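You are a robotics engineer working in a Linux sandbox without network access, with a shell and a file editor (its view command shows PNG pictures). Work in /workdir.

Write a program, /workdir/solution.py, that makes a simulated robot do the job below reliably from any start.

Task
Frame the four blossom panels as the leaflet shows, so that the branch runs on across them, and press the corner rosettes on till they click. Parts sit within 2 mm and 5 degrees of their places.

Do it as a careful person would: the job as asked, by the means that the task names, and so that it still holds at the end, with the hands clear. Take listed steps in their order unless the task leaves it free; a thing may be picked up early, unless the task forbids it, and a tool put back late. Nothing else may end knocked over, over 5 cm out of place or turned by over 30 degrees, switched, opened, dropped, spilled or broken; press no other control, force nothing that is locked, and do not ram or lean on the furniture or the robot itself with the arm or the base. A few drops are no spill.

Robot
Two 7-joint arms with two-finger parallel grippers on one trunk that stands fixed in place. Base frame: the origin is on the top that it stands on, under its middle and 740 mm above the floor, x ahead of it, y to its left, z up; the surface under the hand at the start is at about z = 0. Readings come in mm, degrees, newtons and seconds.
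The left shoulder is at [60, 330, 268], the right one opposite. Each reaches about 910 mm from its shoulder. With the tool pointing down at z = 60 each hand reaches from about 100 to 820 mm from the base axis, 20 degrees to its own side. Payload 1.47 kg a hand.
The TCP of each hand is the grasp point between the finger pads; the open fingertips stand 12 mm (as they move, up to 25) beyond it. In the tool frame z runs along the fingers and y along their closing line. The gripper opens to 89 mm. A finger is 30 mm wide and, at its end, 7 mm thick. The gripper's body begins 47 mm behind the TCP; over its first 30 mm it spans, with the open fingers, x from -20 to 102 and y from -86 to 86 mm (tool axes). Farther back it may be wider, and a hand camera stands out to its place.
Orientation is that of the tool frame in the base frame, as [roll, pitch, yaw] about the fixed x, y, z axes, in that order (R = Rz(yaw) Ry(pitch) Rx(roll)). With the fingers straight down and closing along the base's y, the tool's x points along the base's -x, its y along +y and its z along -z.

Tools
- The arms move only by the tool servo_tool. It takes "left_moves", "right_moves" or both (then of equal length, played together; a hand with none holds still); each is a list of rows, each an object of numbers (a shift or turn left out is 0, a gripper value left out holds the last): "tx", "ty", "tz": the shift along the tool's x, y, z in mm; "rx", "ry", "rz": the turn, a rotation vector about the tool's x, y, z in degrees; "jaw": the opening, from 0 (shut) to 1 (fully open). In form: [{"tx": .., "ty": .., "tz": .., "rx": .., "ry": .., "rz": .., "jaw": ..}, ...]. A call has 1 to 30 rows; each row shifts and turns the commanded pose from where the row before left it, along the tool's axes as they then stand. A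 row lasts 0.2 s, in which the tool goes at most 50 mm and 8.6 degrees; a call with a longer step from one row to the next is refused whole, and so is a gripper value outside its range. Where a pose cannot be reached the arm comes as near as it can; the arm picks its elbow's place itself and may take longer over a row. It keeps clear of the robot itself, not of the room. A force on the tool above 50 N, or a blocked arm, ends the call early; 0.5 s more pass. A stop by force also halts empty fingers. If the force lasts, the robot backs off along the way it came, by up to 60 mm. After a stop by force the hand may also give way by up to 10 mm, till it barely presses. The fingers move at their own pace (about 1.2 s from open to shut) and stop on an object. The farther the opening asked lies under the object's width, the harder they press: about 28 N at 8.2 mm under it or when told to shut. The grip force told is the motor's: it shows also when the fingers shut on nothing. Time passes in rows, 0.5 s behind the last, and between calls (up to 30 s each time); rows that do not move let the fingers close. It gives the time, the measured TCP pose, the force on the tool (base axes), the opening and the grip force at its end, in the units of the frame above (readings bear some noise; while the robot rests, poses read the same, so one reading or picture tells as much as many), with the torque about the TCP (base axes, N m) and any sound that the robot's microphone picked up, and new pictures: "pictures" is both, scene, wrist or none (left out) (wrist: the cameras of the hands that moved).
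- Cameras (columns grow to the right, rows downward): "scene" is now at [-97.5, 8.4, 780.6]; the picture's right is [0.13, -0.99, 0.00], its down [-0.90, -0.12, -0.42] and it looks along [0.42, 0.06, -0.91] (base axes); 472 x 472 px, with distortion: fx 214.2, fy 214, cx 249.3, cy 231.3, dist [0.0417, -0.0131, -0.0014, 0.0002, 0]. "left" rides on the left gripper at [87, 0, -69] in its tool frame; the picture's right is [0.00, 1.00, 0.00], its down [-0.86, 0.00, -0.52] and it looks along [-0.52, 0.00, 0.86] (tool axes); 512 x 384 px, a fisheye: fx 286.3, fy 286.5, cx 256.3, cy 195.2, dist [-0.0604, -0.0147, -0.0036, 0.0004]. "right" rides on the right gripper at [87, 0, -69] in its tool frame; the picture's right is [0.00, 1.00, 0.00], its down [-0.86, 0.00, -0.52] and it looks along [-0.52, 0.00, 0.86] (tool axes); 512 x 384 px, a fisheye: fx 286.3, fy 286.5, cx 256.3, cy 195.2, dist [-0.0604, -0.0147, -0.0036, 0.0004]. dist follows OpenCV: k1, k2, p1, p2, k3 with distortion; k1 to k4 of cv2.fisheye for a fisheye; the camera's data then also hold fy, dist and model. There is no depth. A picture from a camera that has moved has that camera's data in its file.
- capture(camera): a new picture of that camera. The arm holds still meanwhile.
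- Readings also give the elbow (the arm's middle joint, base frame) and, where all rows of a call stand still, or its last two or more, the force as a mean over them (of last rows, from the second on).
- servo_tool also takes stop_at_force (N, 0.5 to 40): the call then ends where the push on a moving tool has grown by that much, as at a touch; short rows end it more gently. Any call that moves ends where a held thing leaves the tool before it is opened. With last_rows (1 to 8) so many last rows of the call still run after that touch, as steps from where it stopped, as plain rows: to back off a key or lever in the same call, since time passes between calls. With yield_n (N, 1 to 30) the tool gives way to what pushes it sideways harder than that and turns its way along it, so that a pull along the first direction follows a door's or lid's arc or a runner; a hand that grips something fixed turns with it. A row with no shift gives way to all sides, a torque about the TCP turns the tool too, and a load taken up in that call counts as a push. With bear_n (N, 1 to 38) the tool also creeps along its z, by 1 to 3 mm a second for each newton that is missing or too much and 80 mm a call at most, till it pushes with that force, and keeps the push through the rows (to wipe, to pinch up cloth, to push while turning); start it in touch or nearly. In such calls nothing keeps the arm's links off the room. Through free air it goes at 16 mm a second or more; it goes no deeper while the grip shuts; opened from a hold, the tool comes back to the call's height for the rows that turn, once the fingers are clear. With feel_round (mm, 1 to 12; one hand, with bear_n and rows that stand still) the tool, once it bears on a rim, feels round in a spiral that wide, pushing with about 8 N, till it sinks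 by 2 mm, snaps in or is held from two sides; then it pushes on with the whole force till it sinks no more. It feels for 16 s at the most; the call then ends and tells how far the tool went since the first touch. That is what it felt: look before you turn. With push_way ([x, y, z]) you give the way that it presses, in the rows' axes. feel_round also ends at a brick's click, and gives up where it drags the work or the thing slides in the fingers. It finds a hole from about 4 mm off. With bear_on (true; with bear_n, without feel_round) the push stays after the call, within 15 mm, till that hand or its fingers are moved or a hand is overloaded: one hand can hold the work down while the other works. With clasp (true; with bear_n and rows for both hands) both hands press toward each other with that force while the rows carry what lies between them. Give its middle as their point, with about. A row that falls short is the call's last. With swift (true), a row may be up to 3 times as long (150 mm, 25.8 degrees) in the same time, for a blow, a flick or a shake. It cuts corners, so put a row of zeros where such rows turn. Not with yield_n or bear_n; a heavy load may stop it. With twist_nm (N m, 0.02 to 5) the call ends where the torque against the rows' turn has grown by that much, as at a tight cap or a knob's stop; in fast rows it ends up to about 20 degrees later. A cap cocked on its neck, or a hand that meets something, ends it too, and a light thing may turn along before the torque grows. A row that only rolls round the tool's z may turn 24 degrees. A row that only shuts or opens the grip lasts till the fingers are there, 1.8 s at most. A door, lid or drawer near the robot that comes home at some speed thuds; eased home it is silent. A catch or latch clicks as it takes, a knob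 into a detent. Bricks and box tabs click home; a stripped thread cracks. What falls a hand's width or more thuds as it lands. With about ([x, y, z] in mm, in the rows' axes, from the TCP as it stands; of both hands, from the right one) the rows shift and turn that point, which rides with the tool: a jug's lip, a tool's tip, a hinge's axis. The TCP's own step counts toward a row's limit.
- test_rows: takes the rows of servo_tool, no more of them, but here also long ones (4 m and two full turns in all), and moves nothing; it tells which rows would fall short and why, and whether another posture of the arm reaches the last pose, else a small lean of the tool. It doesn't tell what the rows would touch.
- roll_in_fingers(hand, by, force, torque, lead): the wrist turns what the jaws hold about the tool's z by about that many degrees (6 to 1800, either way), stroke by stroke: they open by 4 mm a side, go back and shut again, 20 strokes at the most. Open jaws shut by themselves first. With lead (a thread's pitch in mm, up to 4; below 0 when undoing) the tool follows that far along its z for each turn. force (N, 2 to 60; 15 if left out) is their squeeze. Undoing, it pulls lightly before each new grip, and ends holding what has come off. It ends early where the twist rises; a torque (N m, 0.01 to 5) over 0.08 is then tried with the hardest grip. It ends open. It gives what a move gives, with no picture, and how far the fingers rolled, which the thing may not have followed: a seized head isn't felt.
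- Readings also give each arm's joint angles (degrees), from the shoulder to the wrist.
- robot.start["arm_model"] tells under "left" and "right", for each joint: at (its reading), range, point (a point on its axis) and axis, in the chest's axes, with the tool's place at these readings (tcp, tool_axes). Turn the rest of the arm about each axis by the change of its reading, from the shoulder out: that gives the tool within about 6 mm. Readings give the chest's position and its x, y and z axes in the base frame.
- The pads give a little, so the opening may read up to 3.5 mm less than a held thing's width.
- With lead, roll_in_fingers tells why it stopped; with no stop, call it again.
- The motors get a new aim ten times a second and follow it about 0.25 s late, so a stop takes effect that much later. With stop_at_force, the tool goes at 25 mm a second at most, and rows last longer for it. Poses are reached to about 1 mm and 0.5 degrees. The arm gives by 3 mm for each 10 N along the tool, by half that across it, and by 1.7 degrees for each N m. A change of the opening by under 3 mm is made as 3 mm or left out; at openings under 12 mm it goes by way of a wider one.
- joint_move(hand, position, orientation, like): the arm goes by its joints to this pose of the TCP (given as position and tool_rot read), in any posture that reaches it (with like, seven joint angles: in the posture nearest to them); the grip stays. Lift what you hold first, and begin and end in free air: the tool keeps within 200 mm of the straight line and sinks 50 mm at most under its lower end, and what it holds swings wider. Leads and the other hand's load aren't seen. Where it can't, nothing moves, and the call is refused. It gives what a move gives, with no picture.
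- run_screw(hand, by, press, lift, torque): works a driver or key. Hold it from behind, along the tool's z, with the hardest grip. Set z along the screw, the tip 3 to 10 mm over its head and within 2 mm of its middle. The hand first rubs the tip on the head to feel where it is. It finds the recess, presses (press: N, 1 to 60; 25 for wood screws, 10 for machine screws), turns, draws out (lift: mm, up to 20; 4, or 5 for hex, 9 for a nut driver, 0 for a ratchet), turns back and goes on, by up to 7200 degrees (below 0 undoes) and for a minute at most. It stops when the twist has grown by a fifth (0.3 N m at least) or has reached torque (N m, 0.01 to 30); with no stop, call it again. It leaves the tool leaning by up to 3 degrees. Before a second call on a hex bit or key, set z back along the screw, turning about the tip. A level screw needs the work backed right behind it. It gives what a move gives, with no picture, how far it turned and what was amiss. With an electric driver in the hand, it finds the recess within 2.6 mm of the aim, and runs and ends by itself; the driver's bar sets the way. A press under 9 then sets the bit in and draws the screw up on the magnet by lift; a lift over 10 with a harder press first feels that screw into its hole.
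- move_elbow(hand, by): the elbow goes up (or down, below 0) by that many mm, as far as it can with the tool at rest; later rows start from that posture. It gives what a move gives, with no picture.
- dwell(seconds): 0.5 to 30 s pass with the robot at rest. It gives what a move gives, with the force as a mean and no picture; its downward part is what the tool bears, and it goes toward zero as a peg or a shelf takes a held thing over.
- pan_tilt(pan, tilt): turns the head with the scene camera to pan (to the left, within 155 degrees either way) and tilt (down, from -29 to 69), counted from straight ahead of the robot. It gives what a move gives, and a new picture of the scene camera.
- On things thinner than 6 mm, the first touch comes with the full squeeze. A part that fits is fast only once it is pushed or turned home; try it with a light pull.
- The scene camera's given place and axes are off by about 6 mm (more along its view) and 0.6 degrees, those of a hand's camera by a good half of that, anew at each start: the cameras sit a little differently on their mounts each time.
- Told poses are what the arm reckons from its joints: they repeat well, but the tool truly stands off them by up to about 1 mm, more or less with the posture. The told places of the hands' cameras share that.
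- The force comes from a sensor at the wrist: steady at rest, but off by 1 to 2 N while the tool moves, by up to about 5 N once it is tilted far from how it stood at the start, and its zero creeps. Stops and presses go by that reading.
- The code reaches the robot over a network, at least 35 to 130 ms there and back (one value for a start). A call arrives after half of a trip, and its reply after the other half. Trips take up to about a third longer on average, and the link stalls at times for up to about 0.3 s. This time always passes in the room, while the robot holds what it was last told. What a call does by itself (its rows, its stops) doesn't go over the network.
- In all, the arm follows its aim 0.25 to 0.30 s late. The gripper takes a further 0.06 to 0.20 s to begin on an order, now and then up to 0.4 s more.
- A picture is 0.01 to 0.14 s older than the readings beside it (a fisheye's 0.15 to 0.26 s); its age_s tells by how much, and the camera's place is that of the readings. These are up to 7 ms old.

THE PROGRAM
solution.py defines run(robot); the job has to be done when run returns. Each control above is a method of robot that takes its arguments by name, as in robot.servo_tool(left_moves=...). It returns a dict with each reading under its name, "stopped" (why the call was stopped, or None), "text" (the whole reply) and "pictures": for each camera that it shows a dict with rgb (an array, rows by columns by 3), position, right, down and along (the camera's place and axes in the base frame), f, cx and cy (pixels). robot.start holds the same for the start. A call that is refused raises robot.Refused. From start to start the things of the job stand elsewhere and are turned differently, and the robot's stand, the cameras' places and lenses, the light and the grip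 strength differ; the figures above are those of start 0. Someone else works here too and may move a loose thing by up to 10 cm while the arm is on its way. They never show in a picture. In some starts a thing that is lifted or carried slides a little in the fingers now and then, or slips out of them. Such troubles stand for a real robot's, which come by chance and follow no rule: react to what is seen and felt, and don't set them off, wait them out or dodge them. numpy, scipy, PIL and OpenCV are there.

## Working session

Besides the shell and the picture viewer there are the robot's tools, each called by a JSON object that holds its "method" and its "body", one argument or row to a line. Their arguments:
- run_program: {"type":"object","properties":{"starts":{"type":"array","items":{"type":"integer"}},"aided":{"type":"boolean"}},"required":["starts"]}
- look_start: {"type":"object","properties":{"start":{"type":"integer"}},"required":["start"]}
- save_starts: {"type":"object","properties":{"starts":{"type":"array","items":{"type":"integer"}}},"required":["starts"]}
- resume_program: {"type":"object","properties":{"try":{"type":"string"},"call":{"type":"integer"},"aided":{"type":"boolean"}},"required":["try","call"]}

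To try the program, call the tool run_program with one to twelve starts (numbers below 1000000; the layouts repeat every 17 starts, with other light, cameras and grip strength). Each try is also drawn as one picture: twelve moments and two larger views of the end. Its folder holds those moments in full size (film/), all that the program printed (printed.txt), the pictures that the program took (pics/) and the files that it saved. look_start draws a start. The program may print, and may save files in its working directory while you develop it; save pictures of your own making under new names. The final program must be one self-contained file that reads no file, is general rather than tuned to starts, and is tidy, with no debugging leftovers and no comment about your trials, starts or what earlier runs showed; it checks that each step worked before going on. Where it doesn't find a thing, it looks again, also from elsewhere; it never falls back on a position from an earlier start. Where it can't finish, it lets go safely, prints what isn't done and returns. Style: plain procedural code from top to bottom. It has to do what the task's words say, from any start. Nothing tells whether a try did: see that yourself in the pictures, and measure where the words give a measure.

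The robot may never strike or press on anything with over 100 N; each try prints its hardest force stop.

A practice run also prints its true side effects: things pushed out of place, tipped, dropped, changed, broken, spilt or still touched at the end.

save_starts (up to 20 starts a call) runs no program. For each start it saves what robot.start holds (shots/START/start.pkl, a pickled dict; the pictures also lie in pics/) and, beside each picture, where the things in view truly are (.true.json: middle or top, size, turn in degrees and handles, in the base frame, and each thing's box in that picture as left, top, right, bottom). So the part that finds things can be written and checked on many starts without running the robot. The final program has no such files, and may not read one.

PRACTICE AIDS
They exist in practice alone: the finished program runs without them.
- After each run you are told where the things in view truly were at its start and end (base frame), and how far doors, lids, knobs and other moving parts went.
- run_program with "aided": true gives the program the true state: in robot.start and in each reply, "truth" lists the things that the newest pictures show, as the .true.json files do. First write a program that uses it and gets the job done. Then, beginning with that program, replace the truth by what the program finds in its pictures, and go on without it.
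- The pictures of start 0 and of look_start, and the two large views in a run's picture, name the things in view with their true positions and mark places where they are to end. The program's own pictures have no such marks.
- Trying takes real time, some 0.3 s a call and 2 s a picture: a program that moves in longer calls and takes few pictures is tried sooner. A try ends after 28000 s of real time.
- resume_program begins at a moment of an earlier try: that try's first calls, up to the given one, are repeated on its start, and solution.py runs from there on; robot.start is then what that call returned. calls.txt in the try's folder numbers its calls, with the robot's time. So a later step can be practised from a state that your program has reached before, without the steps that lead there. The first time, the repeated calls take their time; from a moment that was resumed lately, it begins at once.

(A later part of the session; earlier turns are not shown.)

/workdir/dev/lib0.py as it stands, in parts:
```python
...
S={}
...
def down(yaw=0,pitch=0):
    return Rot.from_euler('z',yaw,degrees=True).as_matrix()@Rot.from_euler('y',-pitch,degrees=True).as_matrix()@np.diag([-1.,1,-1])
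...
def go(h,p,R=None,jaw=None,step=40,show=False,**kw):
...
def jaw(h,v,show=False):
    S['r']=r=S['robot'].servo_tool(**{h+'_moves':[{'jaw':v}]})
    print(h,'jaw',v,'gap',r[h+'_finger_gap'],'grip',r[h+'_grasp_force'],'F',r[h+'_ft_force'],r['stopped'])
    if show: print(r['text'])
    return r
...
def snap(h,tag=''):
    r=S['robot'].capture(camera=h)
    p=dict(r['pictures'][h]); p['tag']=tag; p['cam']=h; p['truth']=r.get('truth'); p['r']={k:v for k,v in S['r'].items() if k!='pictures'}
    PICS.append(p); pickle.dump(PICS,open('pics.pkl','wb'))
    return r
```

View /workdir/dev/a.png

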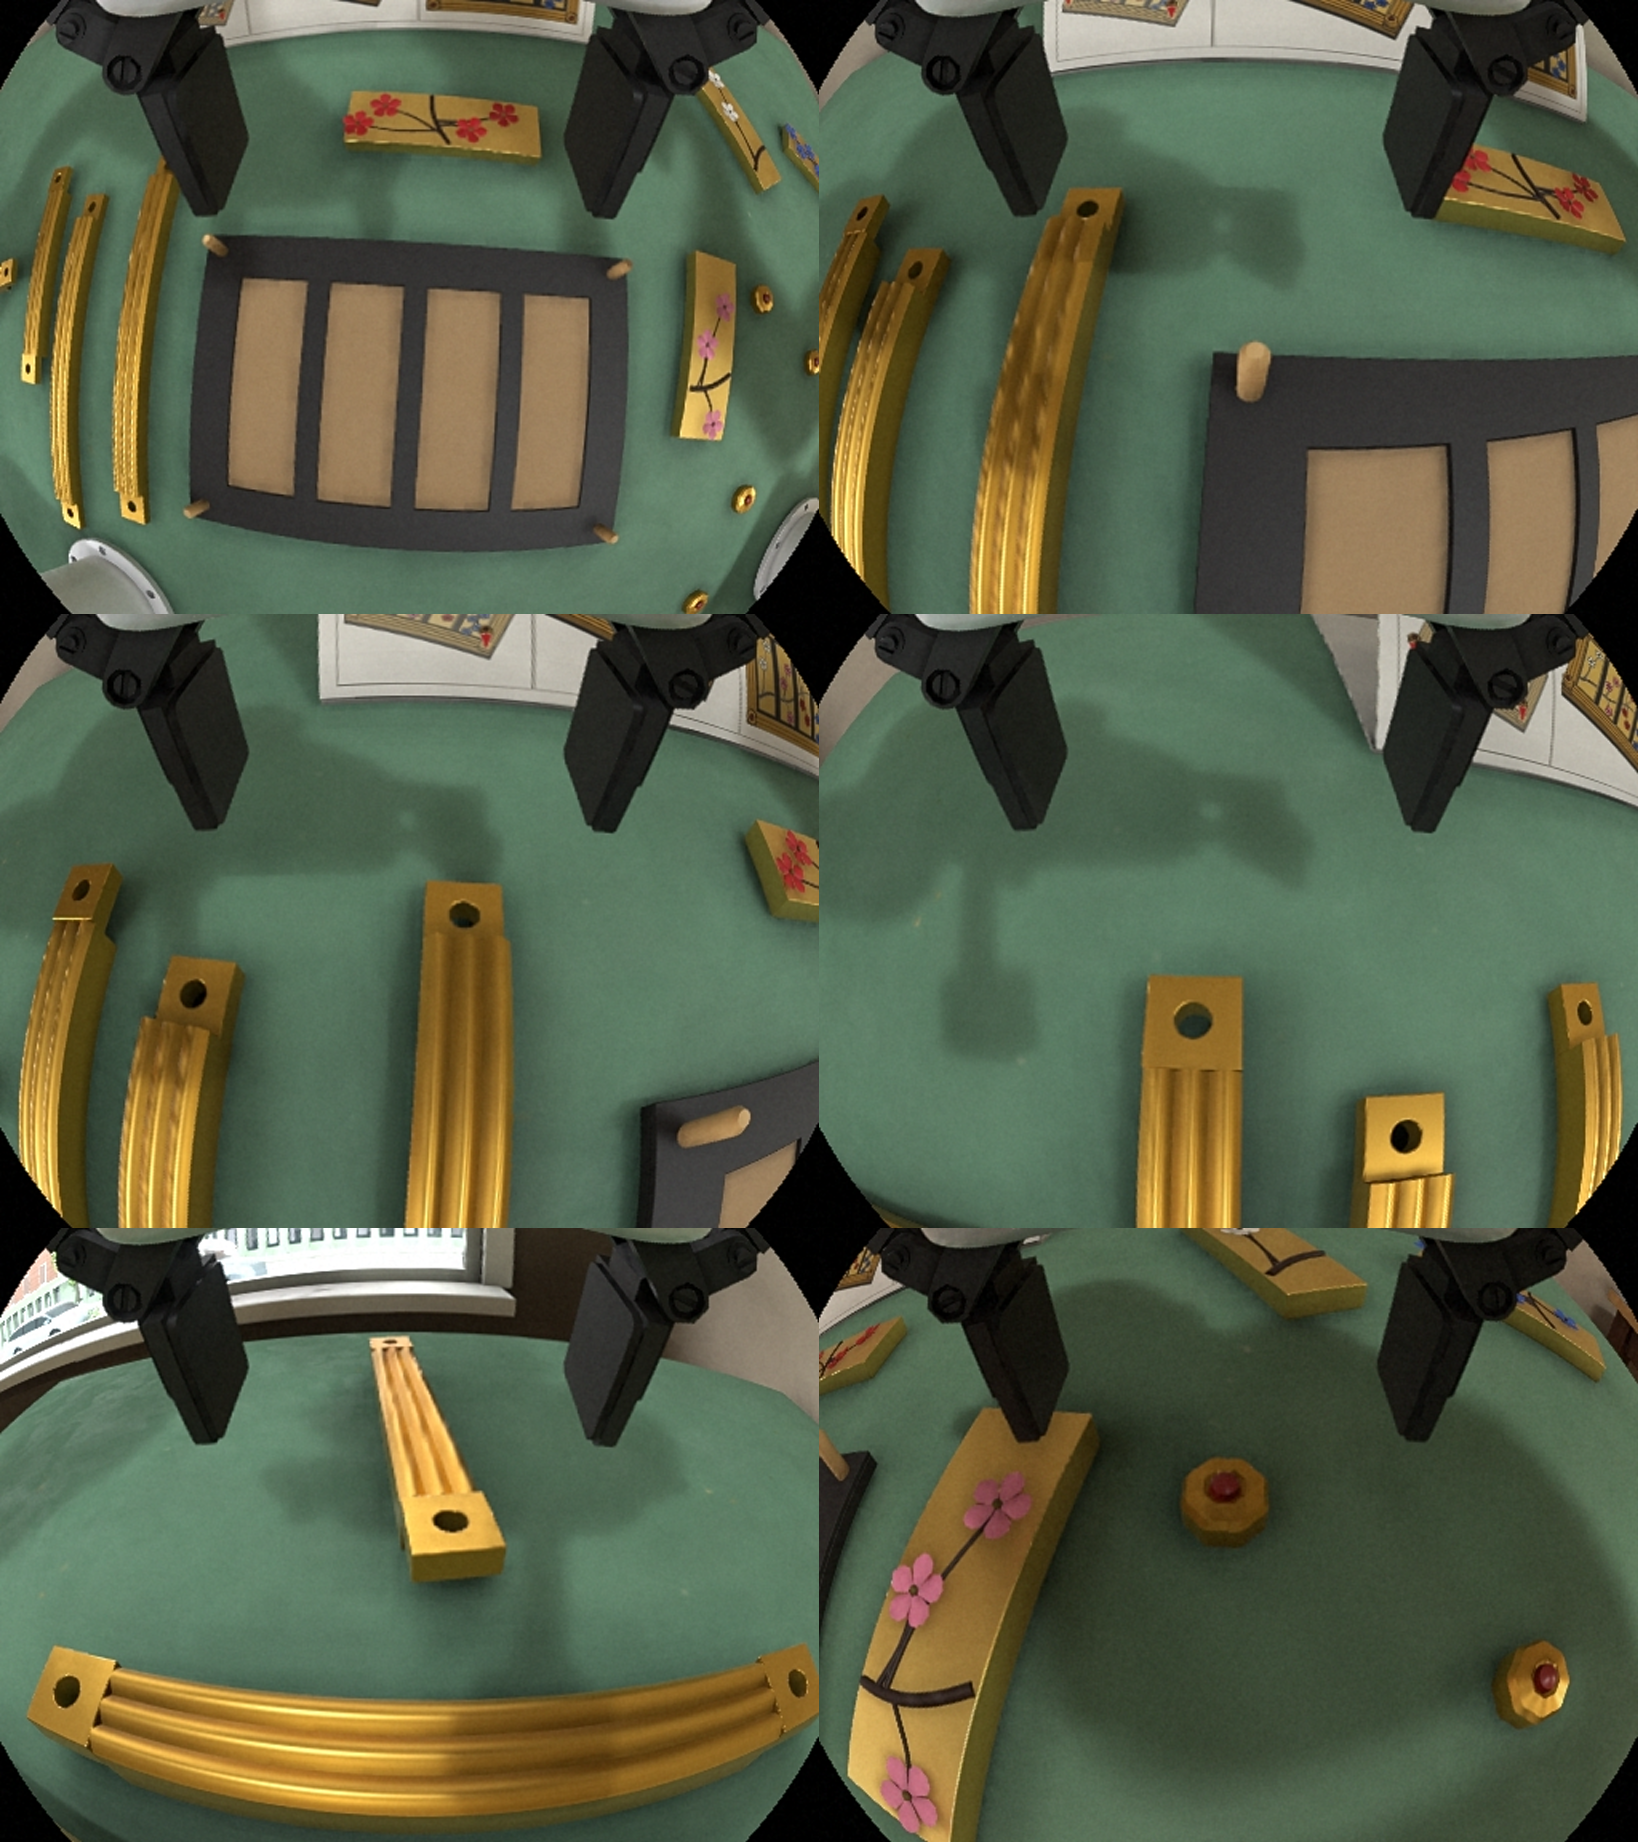

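View /workdir/dev/b.png

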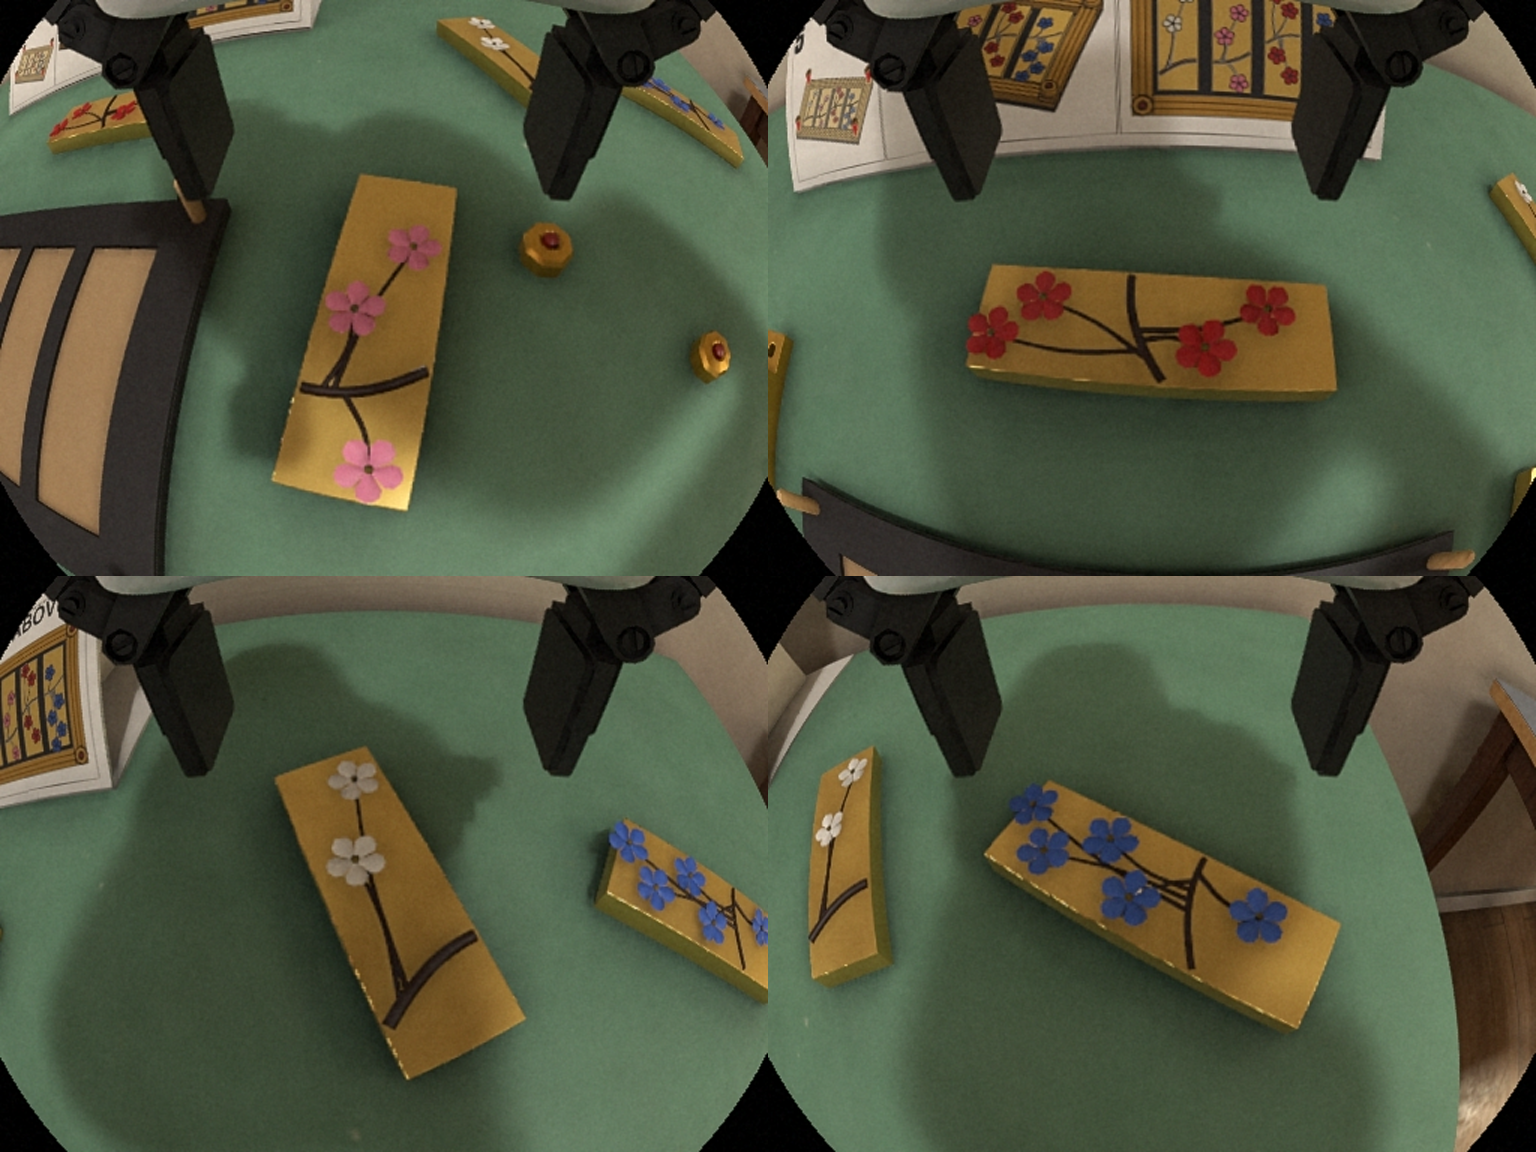

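```bash
cd /workdir; cat > dev/cam.py <<'E'
import numpy as np, cv2, pickle
def project(c,P):
    P=np.asarray(P,float); d=P-np.asarray(c['position'])
    x,y,z=d@np.asarray(c['right']),d@np.asarray(c['down']),d@np.asarray(c['along'])
    k=c['dist']
    if c['model']=='fisheye':
        r=np.hypot(x,y)+1e-9; t=np.arctan2(r,z); t2=t*t
        s=t*(1+t2*(k[0]+t2*(k[1]+t2*(k[2]+t2*k[3]))))/r
        u,v=x*s,y*s
    else:
        x,y=x/z,y/z; r2=x*x+y*y; s=1+r2*(k[0]+r2*(k[1]+r2*k[4]))
        u=x*s+2*k[2]*x*y+k[3]*(r2+2*x*x); v=y*s+k[2]*(r2+2*y*y)+2*k[3]*x*y
    return np.stack([u*c['f']+c['cx'],v*c['fy']+c['cy']],-1)
def ray(c,uv):
    uv=np.asarray(uv,float); u=(uv[...,0]-c['cx'])/c['f']; v=(uv[...,1]-c['cy'])/c['fy']; k=c['dist']
    rd=np.hypot(u,v)+1e-9; t=rd.copy()
    for _ in range(12):
        t2=t*t; t=rd/(1+t2*(k[0]+t2*(k[1]+t2*(k[2]+t2*k[3]))))
    s=np.sin(t)/rd
    return (u*s)[...,None]*np.asarray(c['right'])+(v*s)[...,None]*np.asarray(c['down'])+np.cos(t)[...,None]*np.asarray(c['along'])
def onplane(c,uv,z):
    d=ray(c,uv); p=np.asarray(c['position']); return p+d*((z-p[2])/d[...,2])[...,None]
def rect(c,ctr,yaw,z,w,h,res):
    a=np.radians(yaw); ex=np.array([np.cos(a),np.sin(a),0]); ey=np.array([-np.sin(a),np.cos(a),0])
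    X,Y=np.meshgrid((np.arange(int(w/res))+.5)*res-w/2,h/2-(np.arange(int(h/res))+.5)*res)
    P=np.array([ctr[0],ctr[1],z])+X[...,None]*ex+Y[...,None]*ey
    uv=project(c,P).astype(np.float32)
    return cv2.remap(c['rgb'],uv[...,0],uv[...,1],cv2.INTER_CUBIC)
def grid(im,w,h,res,st=10):
    im=im.copy()
    for x in np.arange(-(w//2//st)*st,w/2,st):
        c=int((x+w/2)/res); im[:8 if x%50 else 20,c]=255; im[-8:,c]=255; im[::8,c]=255
    for y in np.arange(-(h//2//st)*st,h/2,st):
        r=min(int((h/2-y)/res),im.shape[0]-1); im[r,:8 if y%50 else 20]=255; im[r,::8]=255
    return im
E
cat > dev/t.py <<'E'
import sys; sys.path.insert(0,'dev')
from cam import *
P=pickle.load(open('runs/003_start0/pics.pkl','rb'))
a=grid(rect(P[7],(266,78),-93,10,320,220,.25),320,220,.25)
ims=[grid(rect(P[i],c,y,16,80,160,.25),80,160,.25) for i,c,y in ((15,(507,-244),-65),(13,(294,-148),-101),(14,(458,55),-4),(16,(487,-407),150))]
cv2.imwrite('dev/a.png',np.vstack([a,np.hstack(ims)])[...,::-1])
E
python3 dev/t.py
```

```text
(no output)
```

View /workdir/dev/a.png

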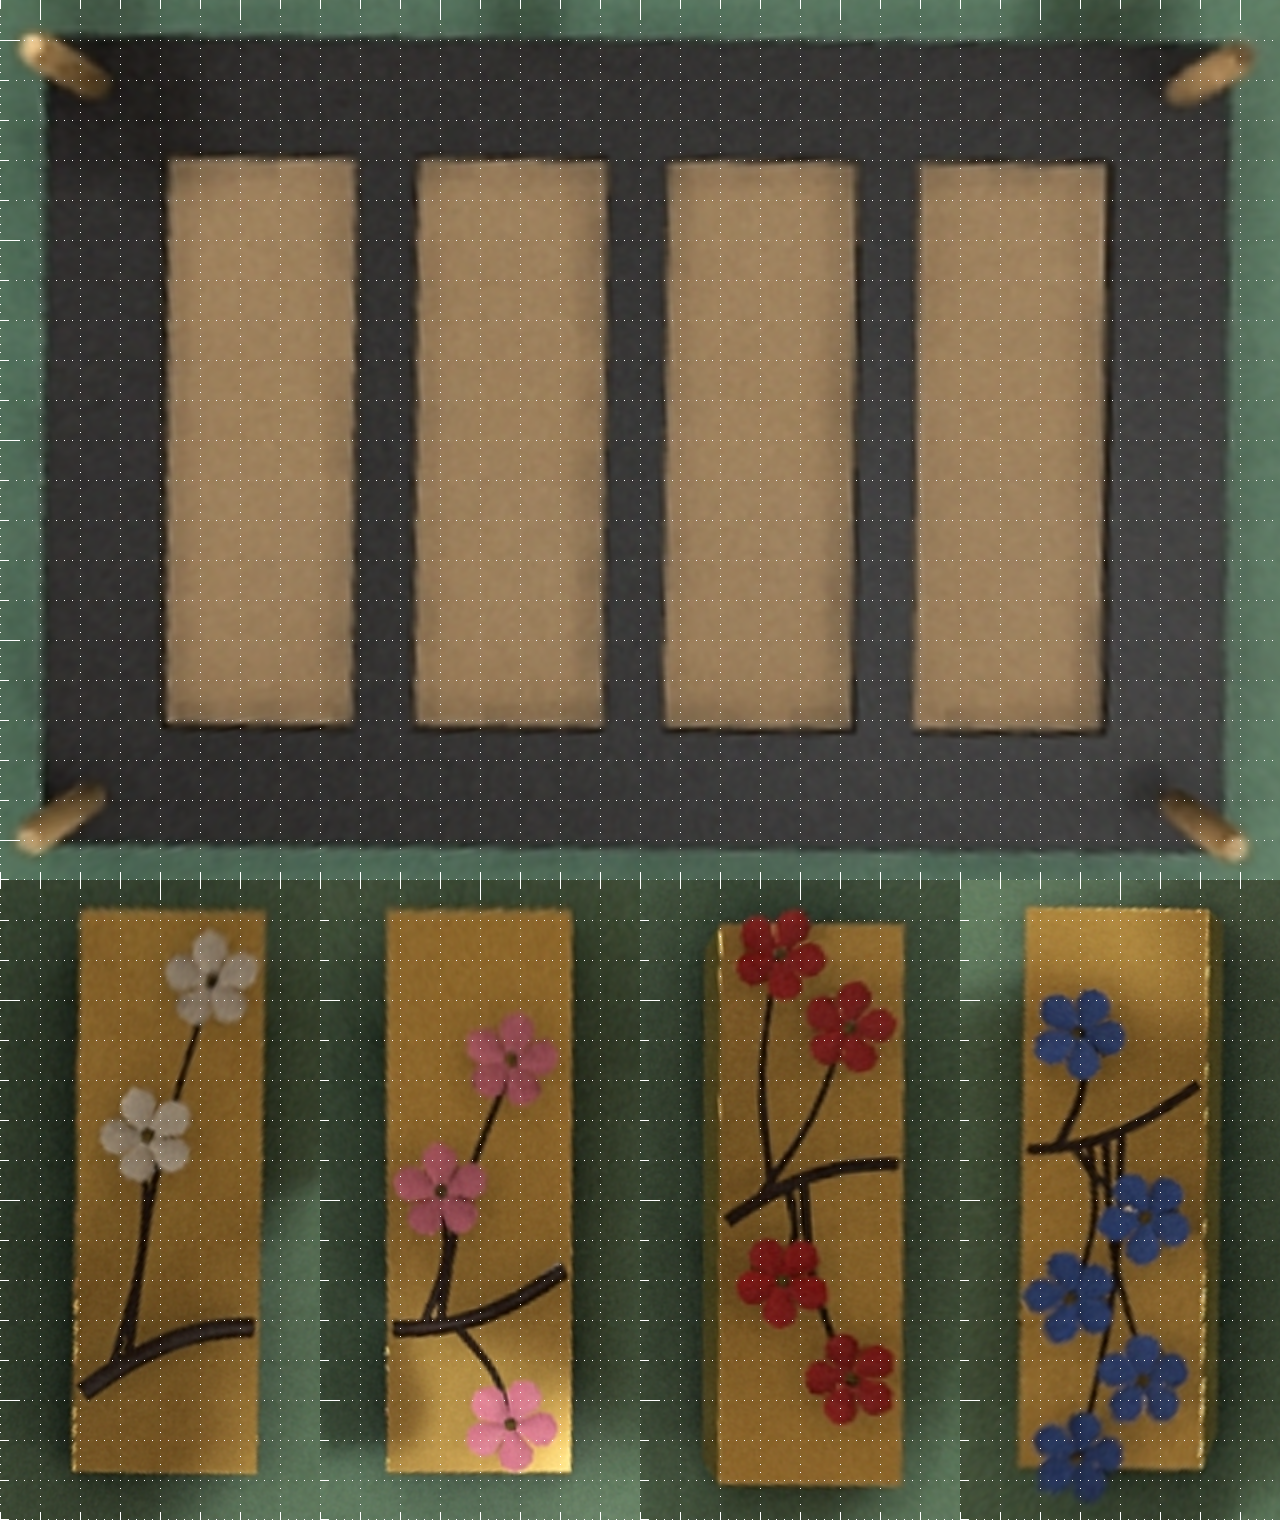

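View /workdir/runs/003_start0/film.png

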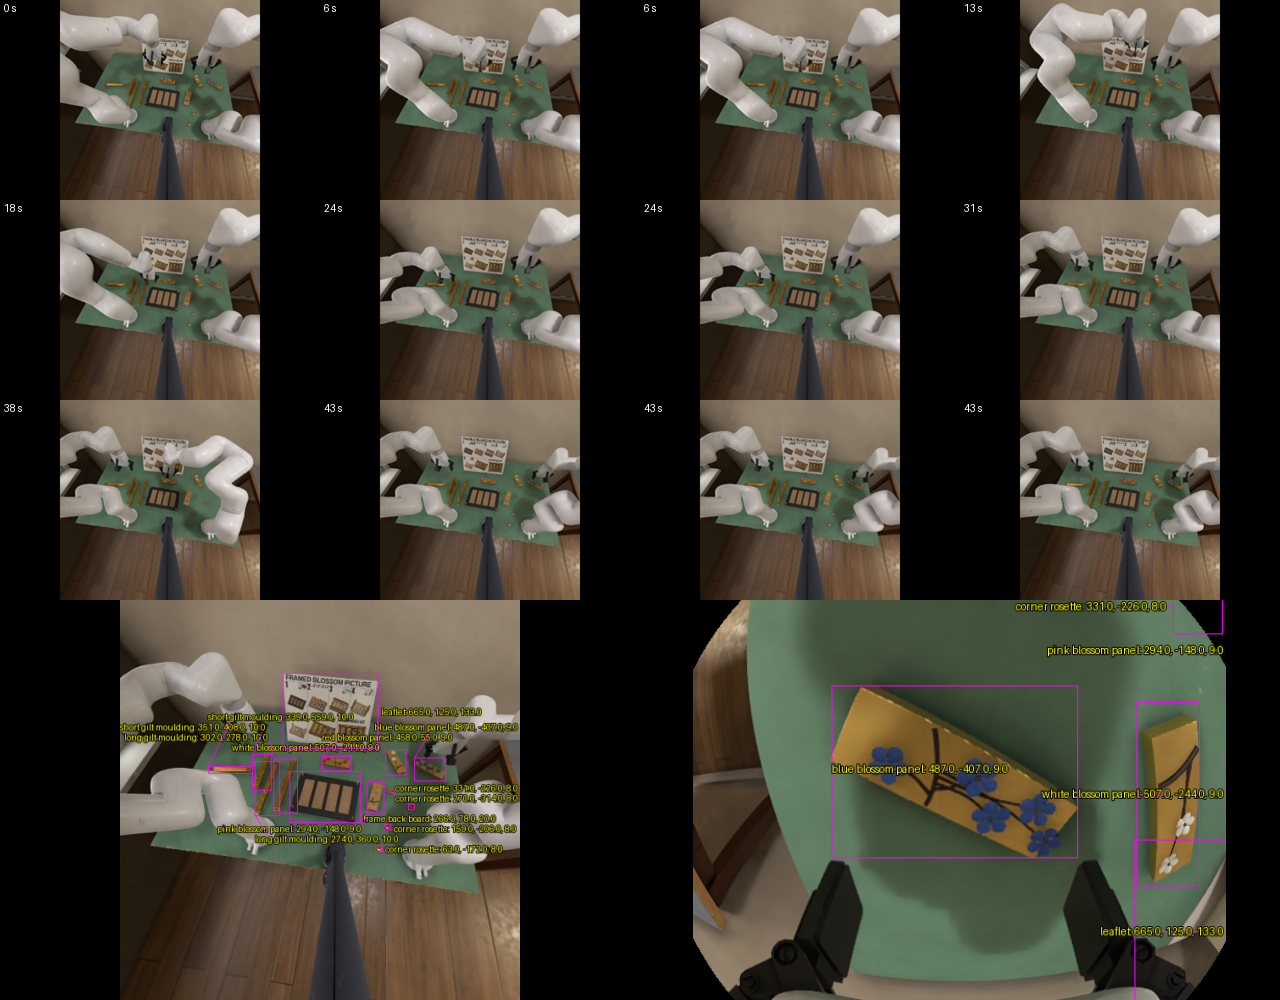

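```bash
cd /workdir; ls runs/003_start0/film; python3 -c "
import cv2;print(cv2.__version__); import scipy; print(scipy.__version__); import numpy; print(numpy.__version__)"; pip list 2>/dev/null
```

```text
00_0s.png
01_6s.png
02_6s.png
03_13s.png
04_18s.png
05_24s.png
06_24s.png
07_31s.png
08_38s.png
09_43s.png
10_43s.png
11_43s.png
4.12.0
1.16.1
2.3.5
```

```bash
cd /workdir; cat dev/lib0.py > solution.py; cat >> solution.py <<'E'
def touch(h,d=30,f=4,st=2):
    r=S['r']=S['robot'].servo_tool(**{h+'_moves':[{'tz':st}]*int(d/st)},stop_at_force=f)
    print('touch',r[h+'_position'],r[h+'_ft_force'],r[h+'_finger_gap'],r['stopped'],r['clock'])
    r=S['r']=S['robot'].dwell(seconds=0.5)
    print('   rest',r[h+'_position'],r[h+'_ft_force'])
    for i in range(2):
        r=S['r']=S['robot'].servo_tool(**{h+'_moves':[{'tz':1.5},{},{},{}]})
        print('   more',r[h+'_position'],r[h+'_ft_force'])
def rel(h,**k):
    r=S['r']=S['robot'].servo_tool(**{h+'_moves':[k]})
    print('rel',k,r[h+'_position'],r[h+'_tool_rot'])
def run(robot):
    S['robot']=robot; S['r']=robot.start
    h='right'
    go(h,[400,-200,150],down(0))
    for i in range(2):
        r=S['r']=robot.dwell(seconds=0.5); print('dwell',r[h+'_position'],r[h+'_tool_rot'])
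    rel(h,tx=0); rel(h,tx=0)
    for i in range(4): rel(h,ty=0.3)
    for i in range(4): rel(h,ty=-0.3)
    for i in range(3): rel(h,rz=0.2)
    for i in range(3): rel(h,rz=-0.2)
    rel(h,tx=10); rel(h,tx=0); rel(h,tx=-10); rel(h,tx=0)
    go(h,[400,-330,60],down(0))
    for j in (1,0.75,0.52,0.4,0.27,0):
        jaw(h,j); go(h,[400,-330,35],down(0)); snap(h,'jaw%f'%j); touch(h); go(h,[400,-330,50])
    a=np.radians(-93); B=lambda x,y,z:[266+x*np.cos(a)-y*np.sin(a),78+x*np.sin(a)+y*np.cos(a),z]
    go(h,[400,-330,100]); 
    for x,y,z in((93,0,45),(134,0,45),(134,88,75)):
        go(h,B(x,y,100),down(-3)); go(h,B(x,y,z)); touch(h); go(h,B(x,y,100))
    go(h,[458,-5,100]); go(h,[458,-8,55]); touch(h); go(h,[458,-8,100])
    go(h,[331,-226,100]); go(h,[331,-226,55]); touch(h); r=go(h,[331,-226,100],show=True)
    for rs in ([{'rz':-90}]*5,[{'rz':90}]*5,[{'tx':-100}]*6,[{'tx':100}]*5,[{'ty':100}]*8):
        print(rs[0],robot.test_rows(right_moves=rs)['text'])
    r=robot.test_rows(right_moves=[{'tx':-100}]*6); print({k:v for k,v in r.items() if k!='truth'})
E
```

```text
(no output)
```

{"method": "run_program", "body": {
  "starts": [0]
}}

```text
start 0: the program ran to its end; ended at 141 s after 114 calls; force stops 0; side effects: none; picture: runs/004_start0/film.png
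truly, at the start (base frame, mm): frame back board middle [266.0, 78.0, 20.0], turned -93.0 degrees; white blossom panel middle [507.0, -244.0, 9.0], turned -65.0 degrees; pink blossom panel middle [294.0, -148.0, 9.0], turned -101.0 degrees; red blossom panel middle [458.0, 55.0, 9.0], turned -4.0 degrees; blue blossom panel middle [487.0, -407.0, 9.0], turned 150.0 degrees; long gilt moulding middle [302.0, 278.0, 10.0], turned -3.0 degrees; short gilt moulding middle [351.0, 408.0, 10.0], turned 180.0 degrees; long gilt moulding middle [274.0, 360.0, 10.0], turned -3.0 degrees; short gilt moulding middle [339.0, 559.0, 10.0], turned 98.0 degrees; corner rosette middle [270.0, -314.0, 8.0], turned 31.0 degrees; corner rosette middle [63.0, -172.0, 8.0], turned -54.0 degrees; corner rosette middle [159.0, -206.0, 8.0], turned -160.0 degrees; corner rosette middle [331.0, -226.0, 8.0], turned 110.0 degrees; leaflet middle [665.0, 125.0, 133.0], turned -89.0 degrees
truly, at the end (base frame, mm): frame back board middle [266.0, 78.0, 20.0], turned -93.0 degrees; white blossom panel middle [507.0, -244.0, 9.0], turned -65.0 degrees; pink blossom panel middle [294.0, -148.0, 9.0], turned -101.0 degrees; red blossom panel middle [458.0, 55.0, 9.0], turned -4.0 degrees; blue blossom panel middle [487.0, -407.0, 9.0], turned 150.0 degrees; long gilt moulding middle [302.0, 278.0, 10.0], turned -3.0 degrees; short gilt moulding middle [351.0, 408.0, 10.0], turned 180.0 degrees; long gilt moulding middle [274.0, 360.0, 10.0], turned -3.0 degrees; short gilt moulding middle [339.0, 559.0, 10.0], turned 98.0 degrees; corner rosette middle [270.0, -314.0, 8.0], turned 31.0 degrees; corner rosette middle [63.0, -172.0, 8.0], turned -54.0 degrees; corner rosette middle [159.0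, -206.0, 8.0], turned -160.0 degrees; corner rosette middle [332.0, -226.0, 8.0], turned 110.0 degrees; leaflet middle [665.0, 125.0, 133.0], turned -89.0 degrees
 changed by as much as was asked; the commanded pose now lies on the row's line, as far along as the tool got 133.5
   rest [331.9, -225.9, 39.2] [0.4, -0.5, 0.2]
   more [331.6, -225.9, 39.1] [1.3, -0.6, 2.3]
   more [331.8, -225.8, 38.9] [-2.5, -2.3, 9.8]
right -> [ 331. -226.  100.] got [331.3, -227.0, 96.8] [-179.8, -0.1, 177.1] F [0.5, -0.2, -0.1] gap 0.0 stop None t 139.5
clock: 139.5
left_position: [434.6, 160.0, 257.1]
left_tool_rot: [-180.0, 0.0, 180.0]
left_ft_force: [-0.3, -0.4, -0.5]
left_wrist_torque: [0.06, -0.04, 0.0]
left_finger_gap: 88.8
left_grasp_force: 0.0
left_joint angles: [39.2, -12.5, -13.7, 124.9, -3.2, 67.2, -152.9]
left_elbow: [56.9, 348.0, 565.1]
right_position: [331.3, -227.0, 96.8]
right_tool_rot: [-179.8, -0.1, 177.1]
right_ft_force: [0.5, -0.2, -0.1]
right_wrist_torque: [0.02, 0.08, 0.0]
right_finger_gap: 0.0
right_grasp_force: 22.3
right_joint angles: [58.4, -28.1, -41.3, 161.6, -27.0, 43.7, -136.2]
right_elbow: [35.0, -435.9, 544.8]
right joints allow a turn about the tool's z of: [360.0, -70.0]
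chest position: [0.0, 0.0, 268.0]
chest axes: [[1.0, 0.0, 0.0], [0.0, 1.0, 0.0], [0.0, 0.0, 1.0]]
head pan, tilt: [7.6, 65.1]
{'rz': -90} right hand would fall short: row 1, 2, 3, 5 (row 1: joint 2, 7 at its end (1 is at the shoulder); short by 2.0 mm and 10.0 degrees; another posture of the arm reaches the last pose)
{'rz': 90} right hand would fall short: row 5 (row 5: the arm would meet the robot's body; short by 0.0 mm and 69.0 degrees; another posture of the arm reaches the last pose)
{'tx': -100} right hand would fall short: row 5, 6 (row 5: joint 7 at its end (1 is at the shoulder); short by 55.0 mm and 0.0 degrees; no clear posture reaches the last pose from here)
{'tx': 100} right hand would fall short: row 2, 3, 4, 5 (row 2: joint 2, 4 at its end (1 is at the shoulder); short by 9.0 mm and 0.0 degrees; another posture of the arm reaches the last pose)
{'ty': 100} right hand would fall short: row 4, 5, 6, 7, 8 (row 4: the arm would meet the other arm; short by 68.0 mm and 0.0 degrees; no clear posture reaches the last pose from here)
{'stopped': None, 'text': 'right hand would fall short: row 5, 6 (row 5: joint 7 at its end (1 is at the shoulder); short by 55.0 mm and 0.0 degrees; no clear posture reaches the last pose from here)', 'right hand would fall short': 'row 5, 6 (row 5: joint 7 at its end (1 is at the shoulder); short by 55.0 mm and 0.0 degrees; no clear posture reaches the last pose from here)', 'pictures': {}}
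```

```bash
cd /workdir; d=$(ls -d runs/* | tail -1); grep -v '^right ->' $d/printed.txt | grep -v '^left_' | cut -c1-900
```

```text
dwell [400.0, -200.5, 150.3] [180.0, 0.0, 179.9]
dwell [400.0, -200.5, 150.3] [180.0, 0.0, 179.9]
rel {'tx': 0} [400.0, -200.5, 150.3] [180.0, 0.0, 179.9]
rel {'tx': 0} [400.0, -200.5, 150.3] [180.0, 0.0, 179.9]
rel {'ty': 0.3} [400.0, -200.5, 150.3] [180.0, 0.0, 179.9]
rel {'ty': 0.3} [399.7, -199.3, 150.3] [180.0, 0.0, 179.9]
rel {'ty': 0.3} [399.7, -199.4, 150.2] [180.0, 0.0, 179.9]
rel {'ty': 0.3} [399.7, -199.4, 150.2] [180.0, 0.0, 179.9]
rel {'ty': -0.3} [399.7, -199.4, 150.2] [180.0, 0.0, 179.9]
rel {'ty': -0.3} [399.7, -199.4, 150.2] [180.0, 0.0, 179.9]
rel {'ty': -0.3} [399.7, -199.4, 150.2] [180.0, 0.0, 179.9]
rel {'ty': -0.3} [400.1, -200.6, 150.2] [180.0, 0.0, 179.9]
rel {'rz': 0.2} [400.1, -200.5, 150.2] [180.0, 0.0, 179.9]
rel {'rz': 0.2} [400.1, -200.5, 150.2] [180.0, 0.0, 179.9]
rel {'rz': 0.2} [400.1, -200.5, 150.2] [-180.0, 0.0, 179.4]
rel {'rz': -0.2} [400.1, -200.5, 150.2] [-180.0, 0.0, 179.4]
rel {'rz': -0.2} [400.0, -200.4, 150.1] [-180.0, 0.0, 179.9]
rel {'rz': -0.2} [400.1, -200.5, 150.1] [-180.0, 0.0, 179.9]
rel {'tx': 10} [390.3, -200.3, 150.0] [-180.0, 0.0, 179.9]
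rel {'tx': 0} [390.5, -200.2, 150.1] [-180.0, 0.0, 179.9]
rel {'tx': -10} [400.5, -200.2, 150.4] [-180.0, -0.1, 179.9]
rel {'tx': 0} [400.4, -200.3, 150.2] [-180.0, 0.0, 179.9]
right jaw 1 gap 88.8 grip 0.1 F [-0.1, 0.1, 0.0] None
touch [401.1, -330.3, 12.3] [0.4, -0.3, 1.1] 88.8 stopped in row 13 (right hand): the force on the tool changed by as much as was asked; the commanded pose now lies on the row's line, as far along as the tool got 28.8
   rest [400.9, -330.2, 12.3] [0.3, -0.1, 0.9]
   more [400.9, -330.0, 12.2] [-1.5, -1.7, 5.2]
   more [400.9, -330.0, 12.1] [-6.0, -0.5, 15.7]
right jaw 0.75 gap 66.9 grip 0.1 F [0.1, -0.1, 0.2] None
touch [400.5, -330.9, 19.5] [0.1, -0.2, 1.1] 66.9 stopped in row 10 (right hand): the force on the tool changed by as much as was asked; the commanded pose now lies on the row's line, as far along as the tool got 39.0
   rest [400.4, -330.9, 19.5] [0.4, -0.2, 1.0]
   more [400.5, -330.8, 19.4] [-2.0, -0.6, 5.8]
   more [402.1, -329.4, 21.2] [-4.4, 0.6, 19.0]
right jaw 0.52 gap 46.5 grip 0.2 F [-0.2, -0.5, 0.0] None
touch [399.9, -330.6, 23.3] [-0.2, -0.7, 0.7] 46.8 stopped in row 8 (right hand): the force on the tool changed by as much as was asked; the commanded pose now lies on the row's line, as far along as the tool got 49.5
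   rest [399.9, -330.6, 23.3] [0.0, -0.5, 0.6]
   more [399.9, -330.5, 23.2] [-2.3, -0.9, 5.3]
   more [400.8, -330.0, 21.8] [-0.3, -0.2, 5.2]
right jaw 0.4 gap 36.0 grip 0.0 F [0.3, -0.2, 0.2] None
touch [400.0, -329.5, 24.6] [-0.1, -0.4, 0.8] 36.0 stopped in row 7 (right hand): the force on the tool changed by as much as was asked; the commanded pose now lies on the row's line, as far along as the tool got 59.8
   rest [399.9, -329.5, 24.7] [0.1, -0.2, 0.6]
   more [400.0, -329.5, 24.6] [-2.4, -0.6, 5.5]
   more [400.9, -329.8, 24.2] [-3.8, 0.3, 12.7]
right jaw 0.27 gap 24.0 grip 0.0 F [-0.2, -0.1, 0.4] None
touch [399.8, -330.6, 25.2] [0.5, -0.2, 0.4] 24.0 stopped in row 7 (right hand): the force on the tool changed by as much as was asked; the commanded pose now lies on the row's line, as far along as the tool got 69.6
   rest [399.6, -330.5, 25.2] [0.4, -0.1, 0.4]
   more [399.7, -330.5, 25.1] [-1.8, -0.1, 5.1]
   more [399.7, -330.4, 25.1] [-6.9, -0.9, 16.2]
right jaw 0 gap 0.0 grip 21.6 F [0.0, -0.3, 0.0] None
touch [400.1, -329.7, 24.4] [0.6, -0.3, 0.6] 0.0 stopped in row 7 (right hand): the force on the tool changed by as much as was asked; the commanded pose now lies on the row's line, as far along as the tool got 79.2
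   rest [400.0, -329.6, 24.4] [0.5, -0.1, 0.5]
   more [400.0, -329.6, 24.3] [-4.2, -0.5, 10.5]
   more [400.1, -329.6, 24.3] [-6.6, -0.9, 16.0]
touch [259.9, -13.6, 33.0] [0.0, -0.7, 1.0] 0.0 stopped in row 8 (right hand): the force on the tool changed by as much as was asked; the commanded pose now lies on the row's line, as far along as the tool got 92.8
   rest [259.9, -13.6, 33.0] [0.4, -0.4, 0.4]
   more [259.9, -13.6, 33.0] [-0.4, -1.6, 3.0]
   more [260.0, -13.6, 33.0] [-1.8, -4.1, 9.3]
touch [258.6, -55.5, 36.0] [0.1, -0.2, 0.5] 0.0 stopped in row 6 (right hand): the force on the tool changed by as much as was asked; the commanded pose now lies on the row's line, as far along as the tool got 102.2
   rest [258.6, -55.5, 36.0] [0.2, -0.3, 0.4]
   more [258.6, -55.5, 35.9] [-0.4, -1.2, 3.2]
   more [258.9, -55.0, 35.9] [-1.5, -3.2, 9.3]
touch [347.0, -60.2, 63.9] [0.3, -0.3, 0.1] 0.0 stopped in row 7 (right hand): the force on the tool changed by as much as was asked; the commanded pose now lies on the row's line, as far along as the tool got 111.7
   rest [347.0, -60.1, 63.9] [0.3, -0.5, -0.1]
   more [347.2, -59.9, 63.8] [0.0, -0.7, 2.3]
   more [347.2, -59.9, 63.8] [-0.2, -2.7, 7.7]
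touch [457.9, -8.1, 39.7] [0.4, -0.4, 0.7] 0.0 stopped in row 10 (right hand): the force on the tool changed by as much as was asked; the commanded pose now lies on the row's line, as far along as the tool got 122.2
   rest [457.9, -8.0, 39.8] [0.3, -0.4, 0.5]
   more [458.1, -7.9, 39.7] [0.3, -0.5, 2.5]
   more [458.2, -7.9, 39.7] [-2.1, -2.3, 7.3]
touch [331.9, -225.9, 39.2] [0.4, -0.4, 0.2] 0.0 stopped in row 11 (right hand): the force on the tool changed by as much as was asked; the commanded pose now lies on the row's line, as far along as the tool got 133.5
   rest [331.9, -225.9, 39.2] [0.4, -0.5, 0.2]
   more [331.6, -225.9, 39.1] [1.3, -0.6, 2.3]
   more [331.8, -225.8, 38.9] [-2.5, -2.3, 9.8]
clock: 139.5
right_position: [331.3, -227.0, 96.8]
right_tool_rot: [-179.8, -0.1, 177.1]
right_ft_force: [0.5, -0.2, -0.1]
right_wrist_torque: [0.02, 0.08, 0.0]
right_finger_gap: 0.0
right_grasp_force: 22.3
right_joint angles: [58.4, -28.1, -41.3, 161.6, -27.0, 43.7, -136.2]
right_elbow: [35.0, -435.9, 544.8]
right joints allow a turn about the tool's z of: [360.0, -70.0]
chest position: [0.0, 0.0, 268.0]
chest axes: [[1.0, 0.0, 0.0], [0.0, 1.0, 0.0], [0.0, 0.0, 1.0]]
head pan, tilt: [7.6, 65.1]
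{'rz': -90} right hand would fall short: row 1, 2, 3, 5 (row 1: joint 2, 7 at its end (1 is at the shoulder); short by 2.0 mm and 10.0 degrees; another posture of the arm reaches the last pose)
{'rz': 90} right hand would fall short: row 5 (row 5: the arm would meet the robot's body; short by 0.0 mm and 69.0 degrees; another posture of the arm reaches the last pose)
{'tx': -100} right hand would fall short: row 5, 6 (row 5: joint 7 at its end (1 is at the shoulder); short by 55.0 mm and 0.0 degrees; no clear posture reaches the last pose from here)
{'tx': 100} right hand would fall short: row 2, 3, 4, 5 (row 2: joint 2, 4 at its end (1 is at the shoulder); short by 9.0 mm and 0.0 degrees; another posture of the arm reaches the last pose)
{'ty': 100} right hand would fall short: row 4, 5, 6, 7, 8 (row 4: the arm would meet the other arm; short by 68.0 mm and 0.0 degrees; no clear posture reaches the last pose from here)
{'stopped': None, 'text': 'right hand would fall short: row 5, 6 (row 5: joint 7 at its end (1 is at the shoulder); short by 55.0 mm and 0.0 degrees; no clear posture reaches the last pose from here)', 'right hand would fall short': 'row 5, 6 (row 5: joint 7 at its end (1 is at the shoulder); short by 55.0 mm and 0.0 degrees; no clear posture reaches the last pose from here)', 'pictures': {}}
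```

```bash
cd /workdir
cat > dev/t.py <<'E'
import sys; sys.path.insert(0,'dev')
from cam import *
from scipy.spatial.transform import Rotation as Rot
P=pickle.load(open('runs/003_start0/pics.pkl','rb'))
def off(p,r,h):
    R=Rot.from_euler('xyz',r[h+'_tool_rot'],degrees=True).as_matrix(); t=np.array(r[h+'_position'])
    C=np.array([p['right'],p['down'],p['along']]).T
    return (R.T@(p['position']-t)).round(2), Rot.from_matrix(R.T@C).as_euler('xyz',degrees=True).round(2)
for p in P[5:]: print(p['cam'],*off(p,p['r'],p['cam']))
for s in range(6):
    d=pickle.load(open(f'shots/{s}/start.pkl','rb'))
    for h in('left','right'): p=d['pictures'][h]; print(s,h,*off(p,d,h),p['f'],p['cx'],p['cy'],p['dist'])
E
python3 dev/t.py
cat dev/lib0.py > solution.py; cat >> solution.py <<'E'
def J(h): print('   J',S['r'][h+'_joint angles'],S['r'][h+'_elbow'])
def run(robot):
    S['robot']=robot; S['r']=robot.start
    go('left',[380,130,200],down(0)); J('left')
    go('left',[380,130,150],down(-90,55)); J('left')
    go('right',[380,-120,150],down(90)); J('right')
    for j in (1,0.62,0.4,0):
        jaw('right',j); snap('left')
    go('right',[380,-120,150],down(0)); J('right'); snap('left')
    go('right',[380,-120,150],down(90)); J('right'); 
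    go('right',[380,-120,150],down(180)); J('right'); snap('left')
    go('left',[380,130,250],down(-90,0)); J('left')
    go('left',[300,100,250],down(-150,50)); J('left'); snap('left')
    go('left',[300,200,250],down(-150,0)); J('left')
    go('left',[300,500,250],down(-90,0)); J('left')
    go('right',[380,-220,250],down(90)); J('right'); 
    go('right',[150,-100,250],down(90,50)); J('right'); snap('right')
E
```

```text
left [ 88.72  -0.31 -69.82] [-31.13  -0.15  90.06]
left [ 8.839e+01 -1.000e-02 -6.968e+01] [-3.115e+01  1.000e-02  8.995e+01]
left [ 87.93   0.27 -68.02] [-3.122e+01  3.000e-02  9.009e+01]
left [ 88.76   0.7  -68.34] [-3.125e+01  3.000e-02  9.004e+01]
left [ 88.26   0.17 -68.91] [-3.119e+01 -8.000e-02  9.001e+01]
left [ 88.34   0.09 -68.89] [-3.112e+01 -5.000e-02  9.006e+01]
left [ 86.66   1.91 -68.88] [-3.111e+01 -8.000e-02  9.013e+01]
right [ 86.72  -0.95 -68.95] [-3.122e+01 -5.000e-02  9.007e+01]
right [ 86.88  -0.97 -69.55] [-31.06   0.    90.01]
right [ 86.72  -1.27 -69.15] [-3.126e+01  1.000e-02  9.003e+01]
right [ 86.4   -1.07 -69.3 ] [-3.120e+01 -1.000e-02  9.011e+01]
right [ 86.78  -1.5  -68.85] [-3.117e+01 -2.000e-02  9.015e+01]
0 left [ 88.3   0.2 -68.9] [-3.116e+01 -6.000e-02  9.001e+01] 286.3 256.3 195.2 [-0.0604 -0.0147 -0.0036  0.0004]
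0 right [ 86.62  -0.95 -69.35] [-3.121e+01 -3.000e-02  9.000e+01] 286.3 256.3 195.2 [-0.0604 -0.0147 -0.0036  0.0004]
1 left [ 87.5    1.52 -68.8 ] [-3.124e+01 -3.000e-02  9.012e+01] 286.3 256.3 195.2 [-0.0604 -0.0147 -0.0036  0.0004]
1 right [ 87.   -0.9 -69.3] [-3.118e+01 -3.000e-02  9.009e+01] 286.3 256.3 195.2 [-0.0604 -0.0147 -0.0036  0.0004]
2 left [ 85.42  -0.55 -68.95] [-3.116e+01  2.000e-02  9.002e+01] 286.3 256.3 195.2 [-0.0604 -0.0147 -0.0036  0.0004]
2 right [ 86.5    0.75 -69.4 ] [-3.114e+01  3.000e-02  9.008e+01] 286.3 256.3 195.2 [-0.0604 -0.0147 -0.0036  0.0004]
3 left [ 86.    1.9 -68.3] [-3.118e+01  4.000e-02  8.995e+01] 286.3 256.3 195.2 [-0.0604 -0.0147 -0.0036  0.0004]
3 right [ 8.808e+01  8.000e-02 -6.945e+01] [-3.112e+01  6.000e-02  8.991e+01] 286.3 256.3 195.2 [-0.0604 -0.0147 -0.0036  0.0004]
4 left [ 84.88  -0.2  -68.85] [-31.15  -0.12  89.99] 286.3 256.3 195.2 [-0.0604 -0.0147 -0.0036  0.0004]
4 right [ 87.     0.95 -69.5 ] [-3.116e+01 -3.000e-02  9.003e+01] 286.3 256.3 195.2 [-0.0604 -0.0147 -0.0036  0.0004]
5 left [ 85.   -0.9 -68.6] [-3.111e+01 -3.000e-02  9.009e+01] 286.3 256.3 195.2 [-0.0604 -0.0147 -0.0036  0.0004]
5 right [ 85.4    0.71 -67.6 ] [-3.109e+01 -4.000e-02  9.011e+01] 286.3 256.3 195.2 [-0.0604 -0.0147 -0.0036  0.0004]
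```

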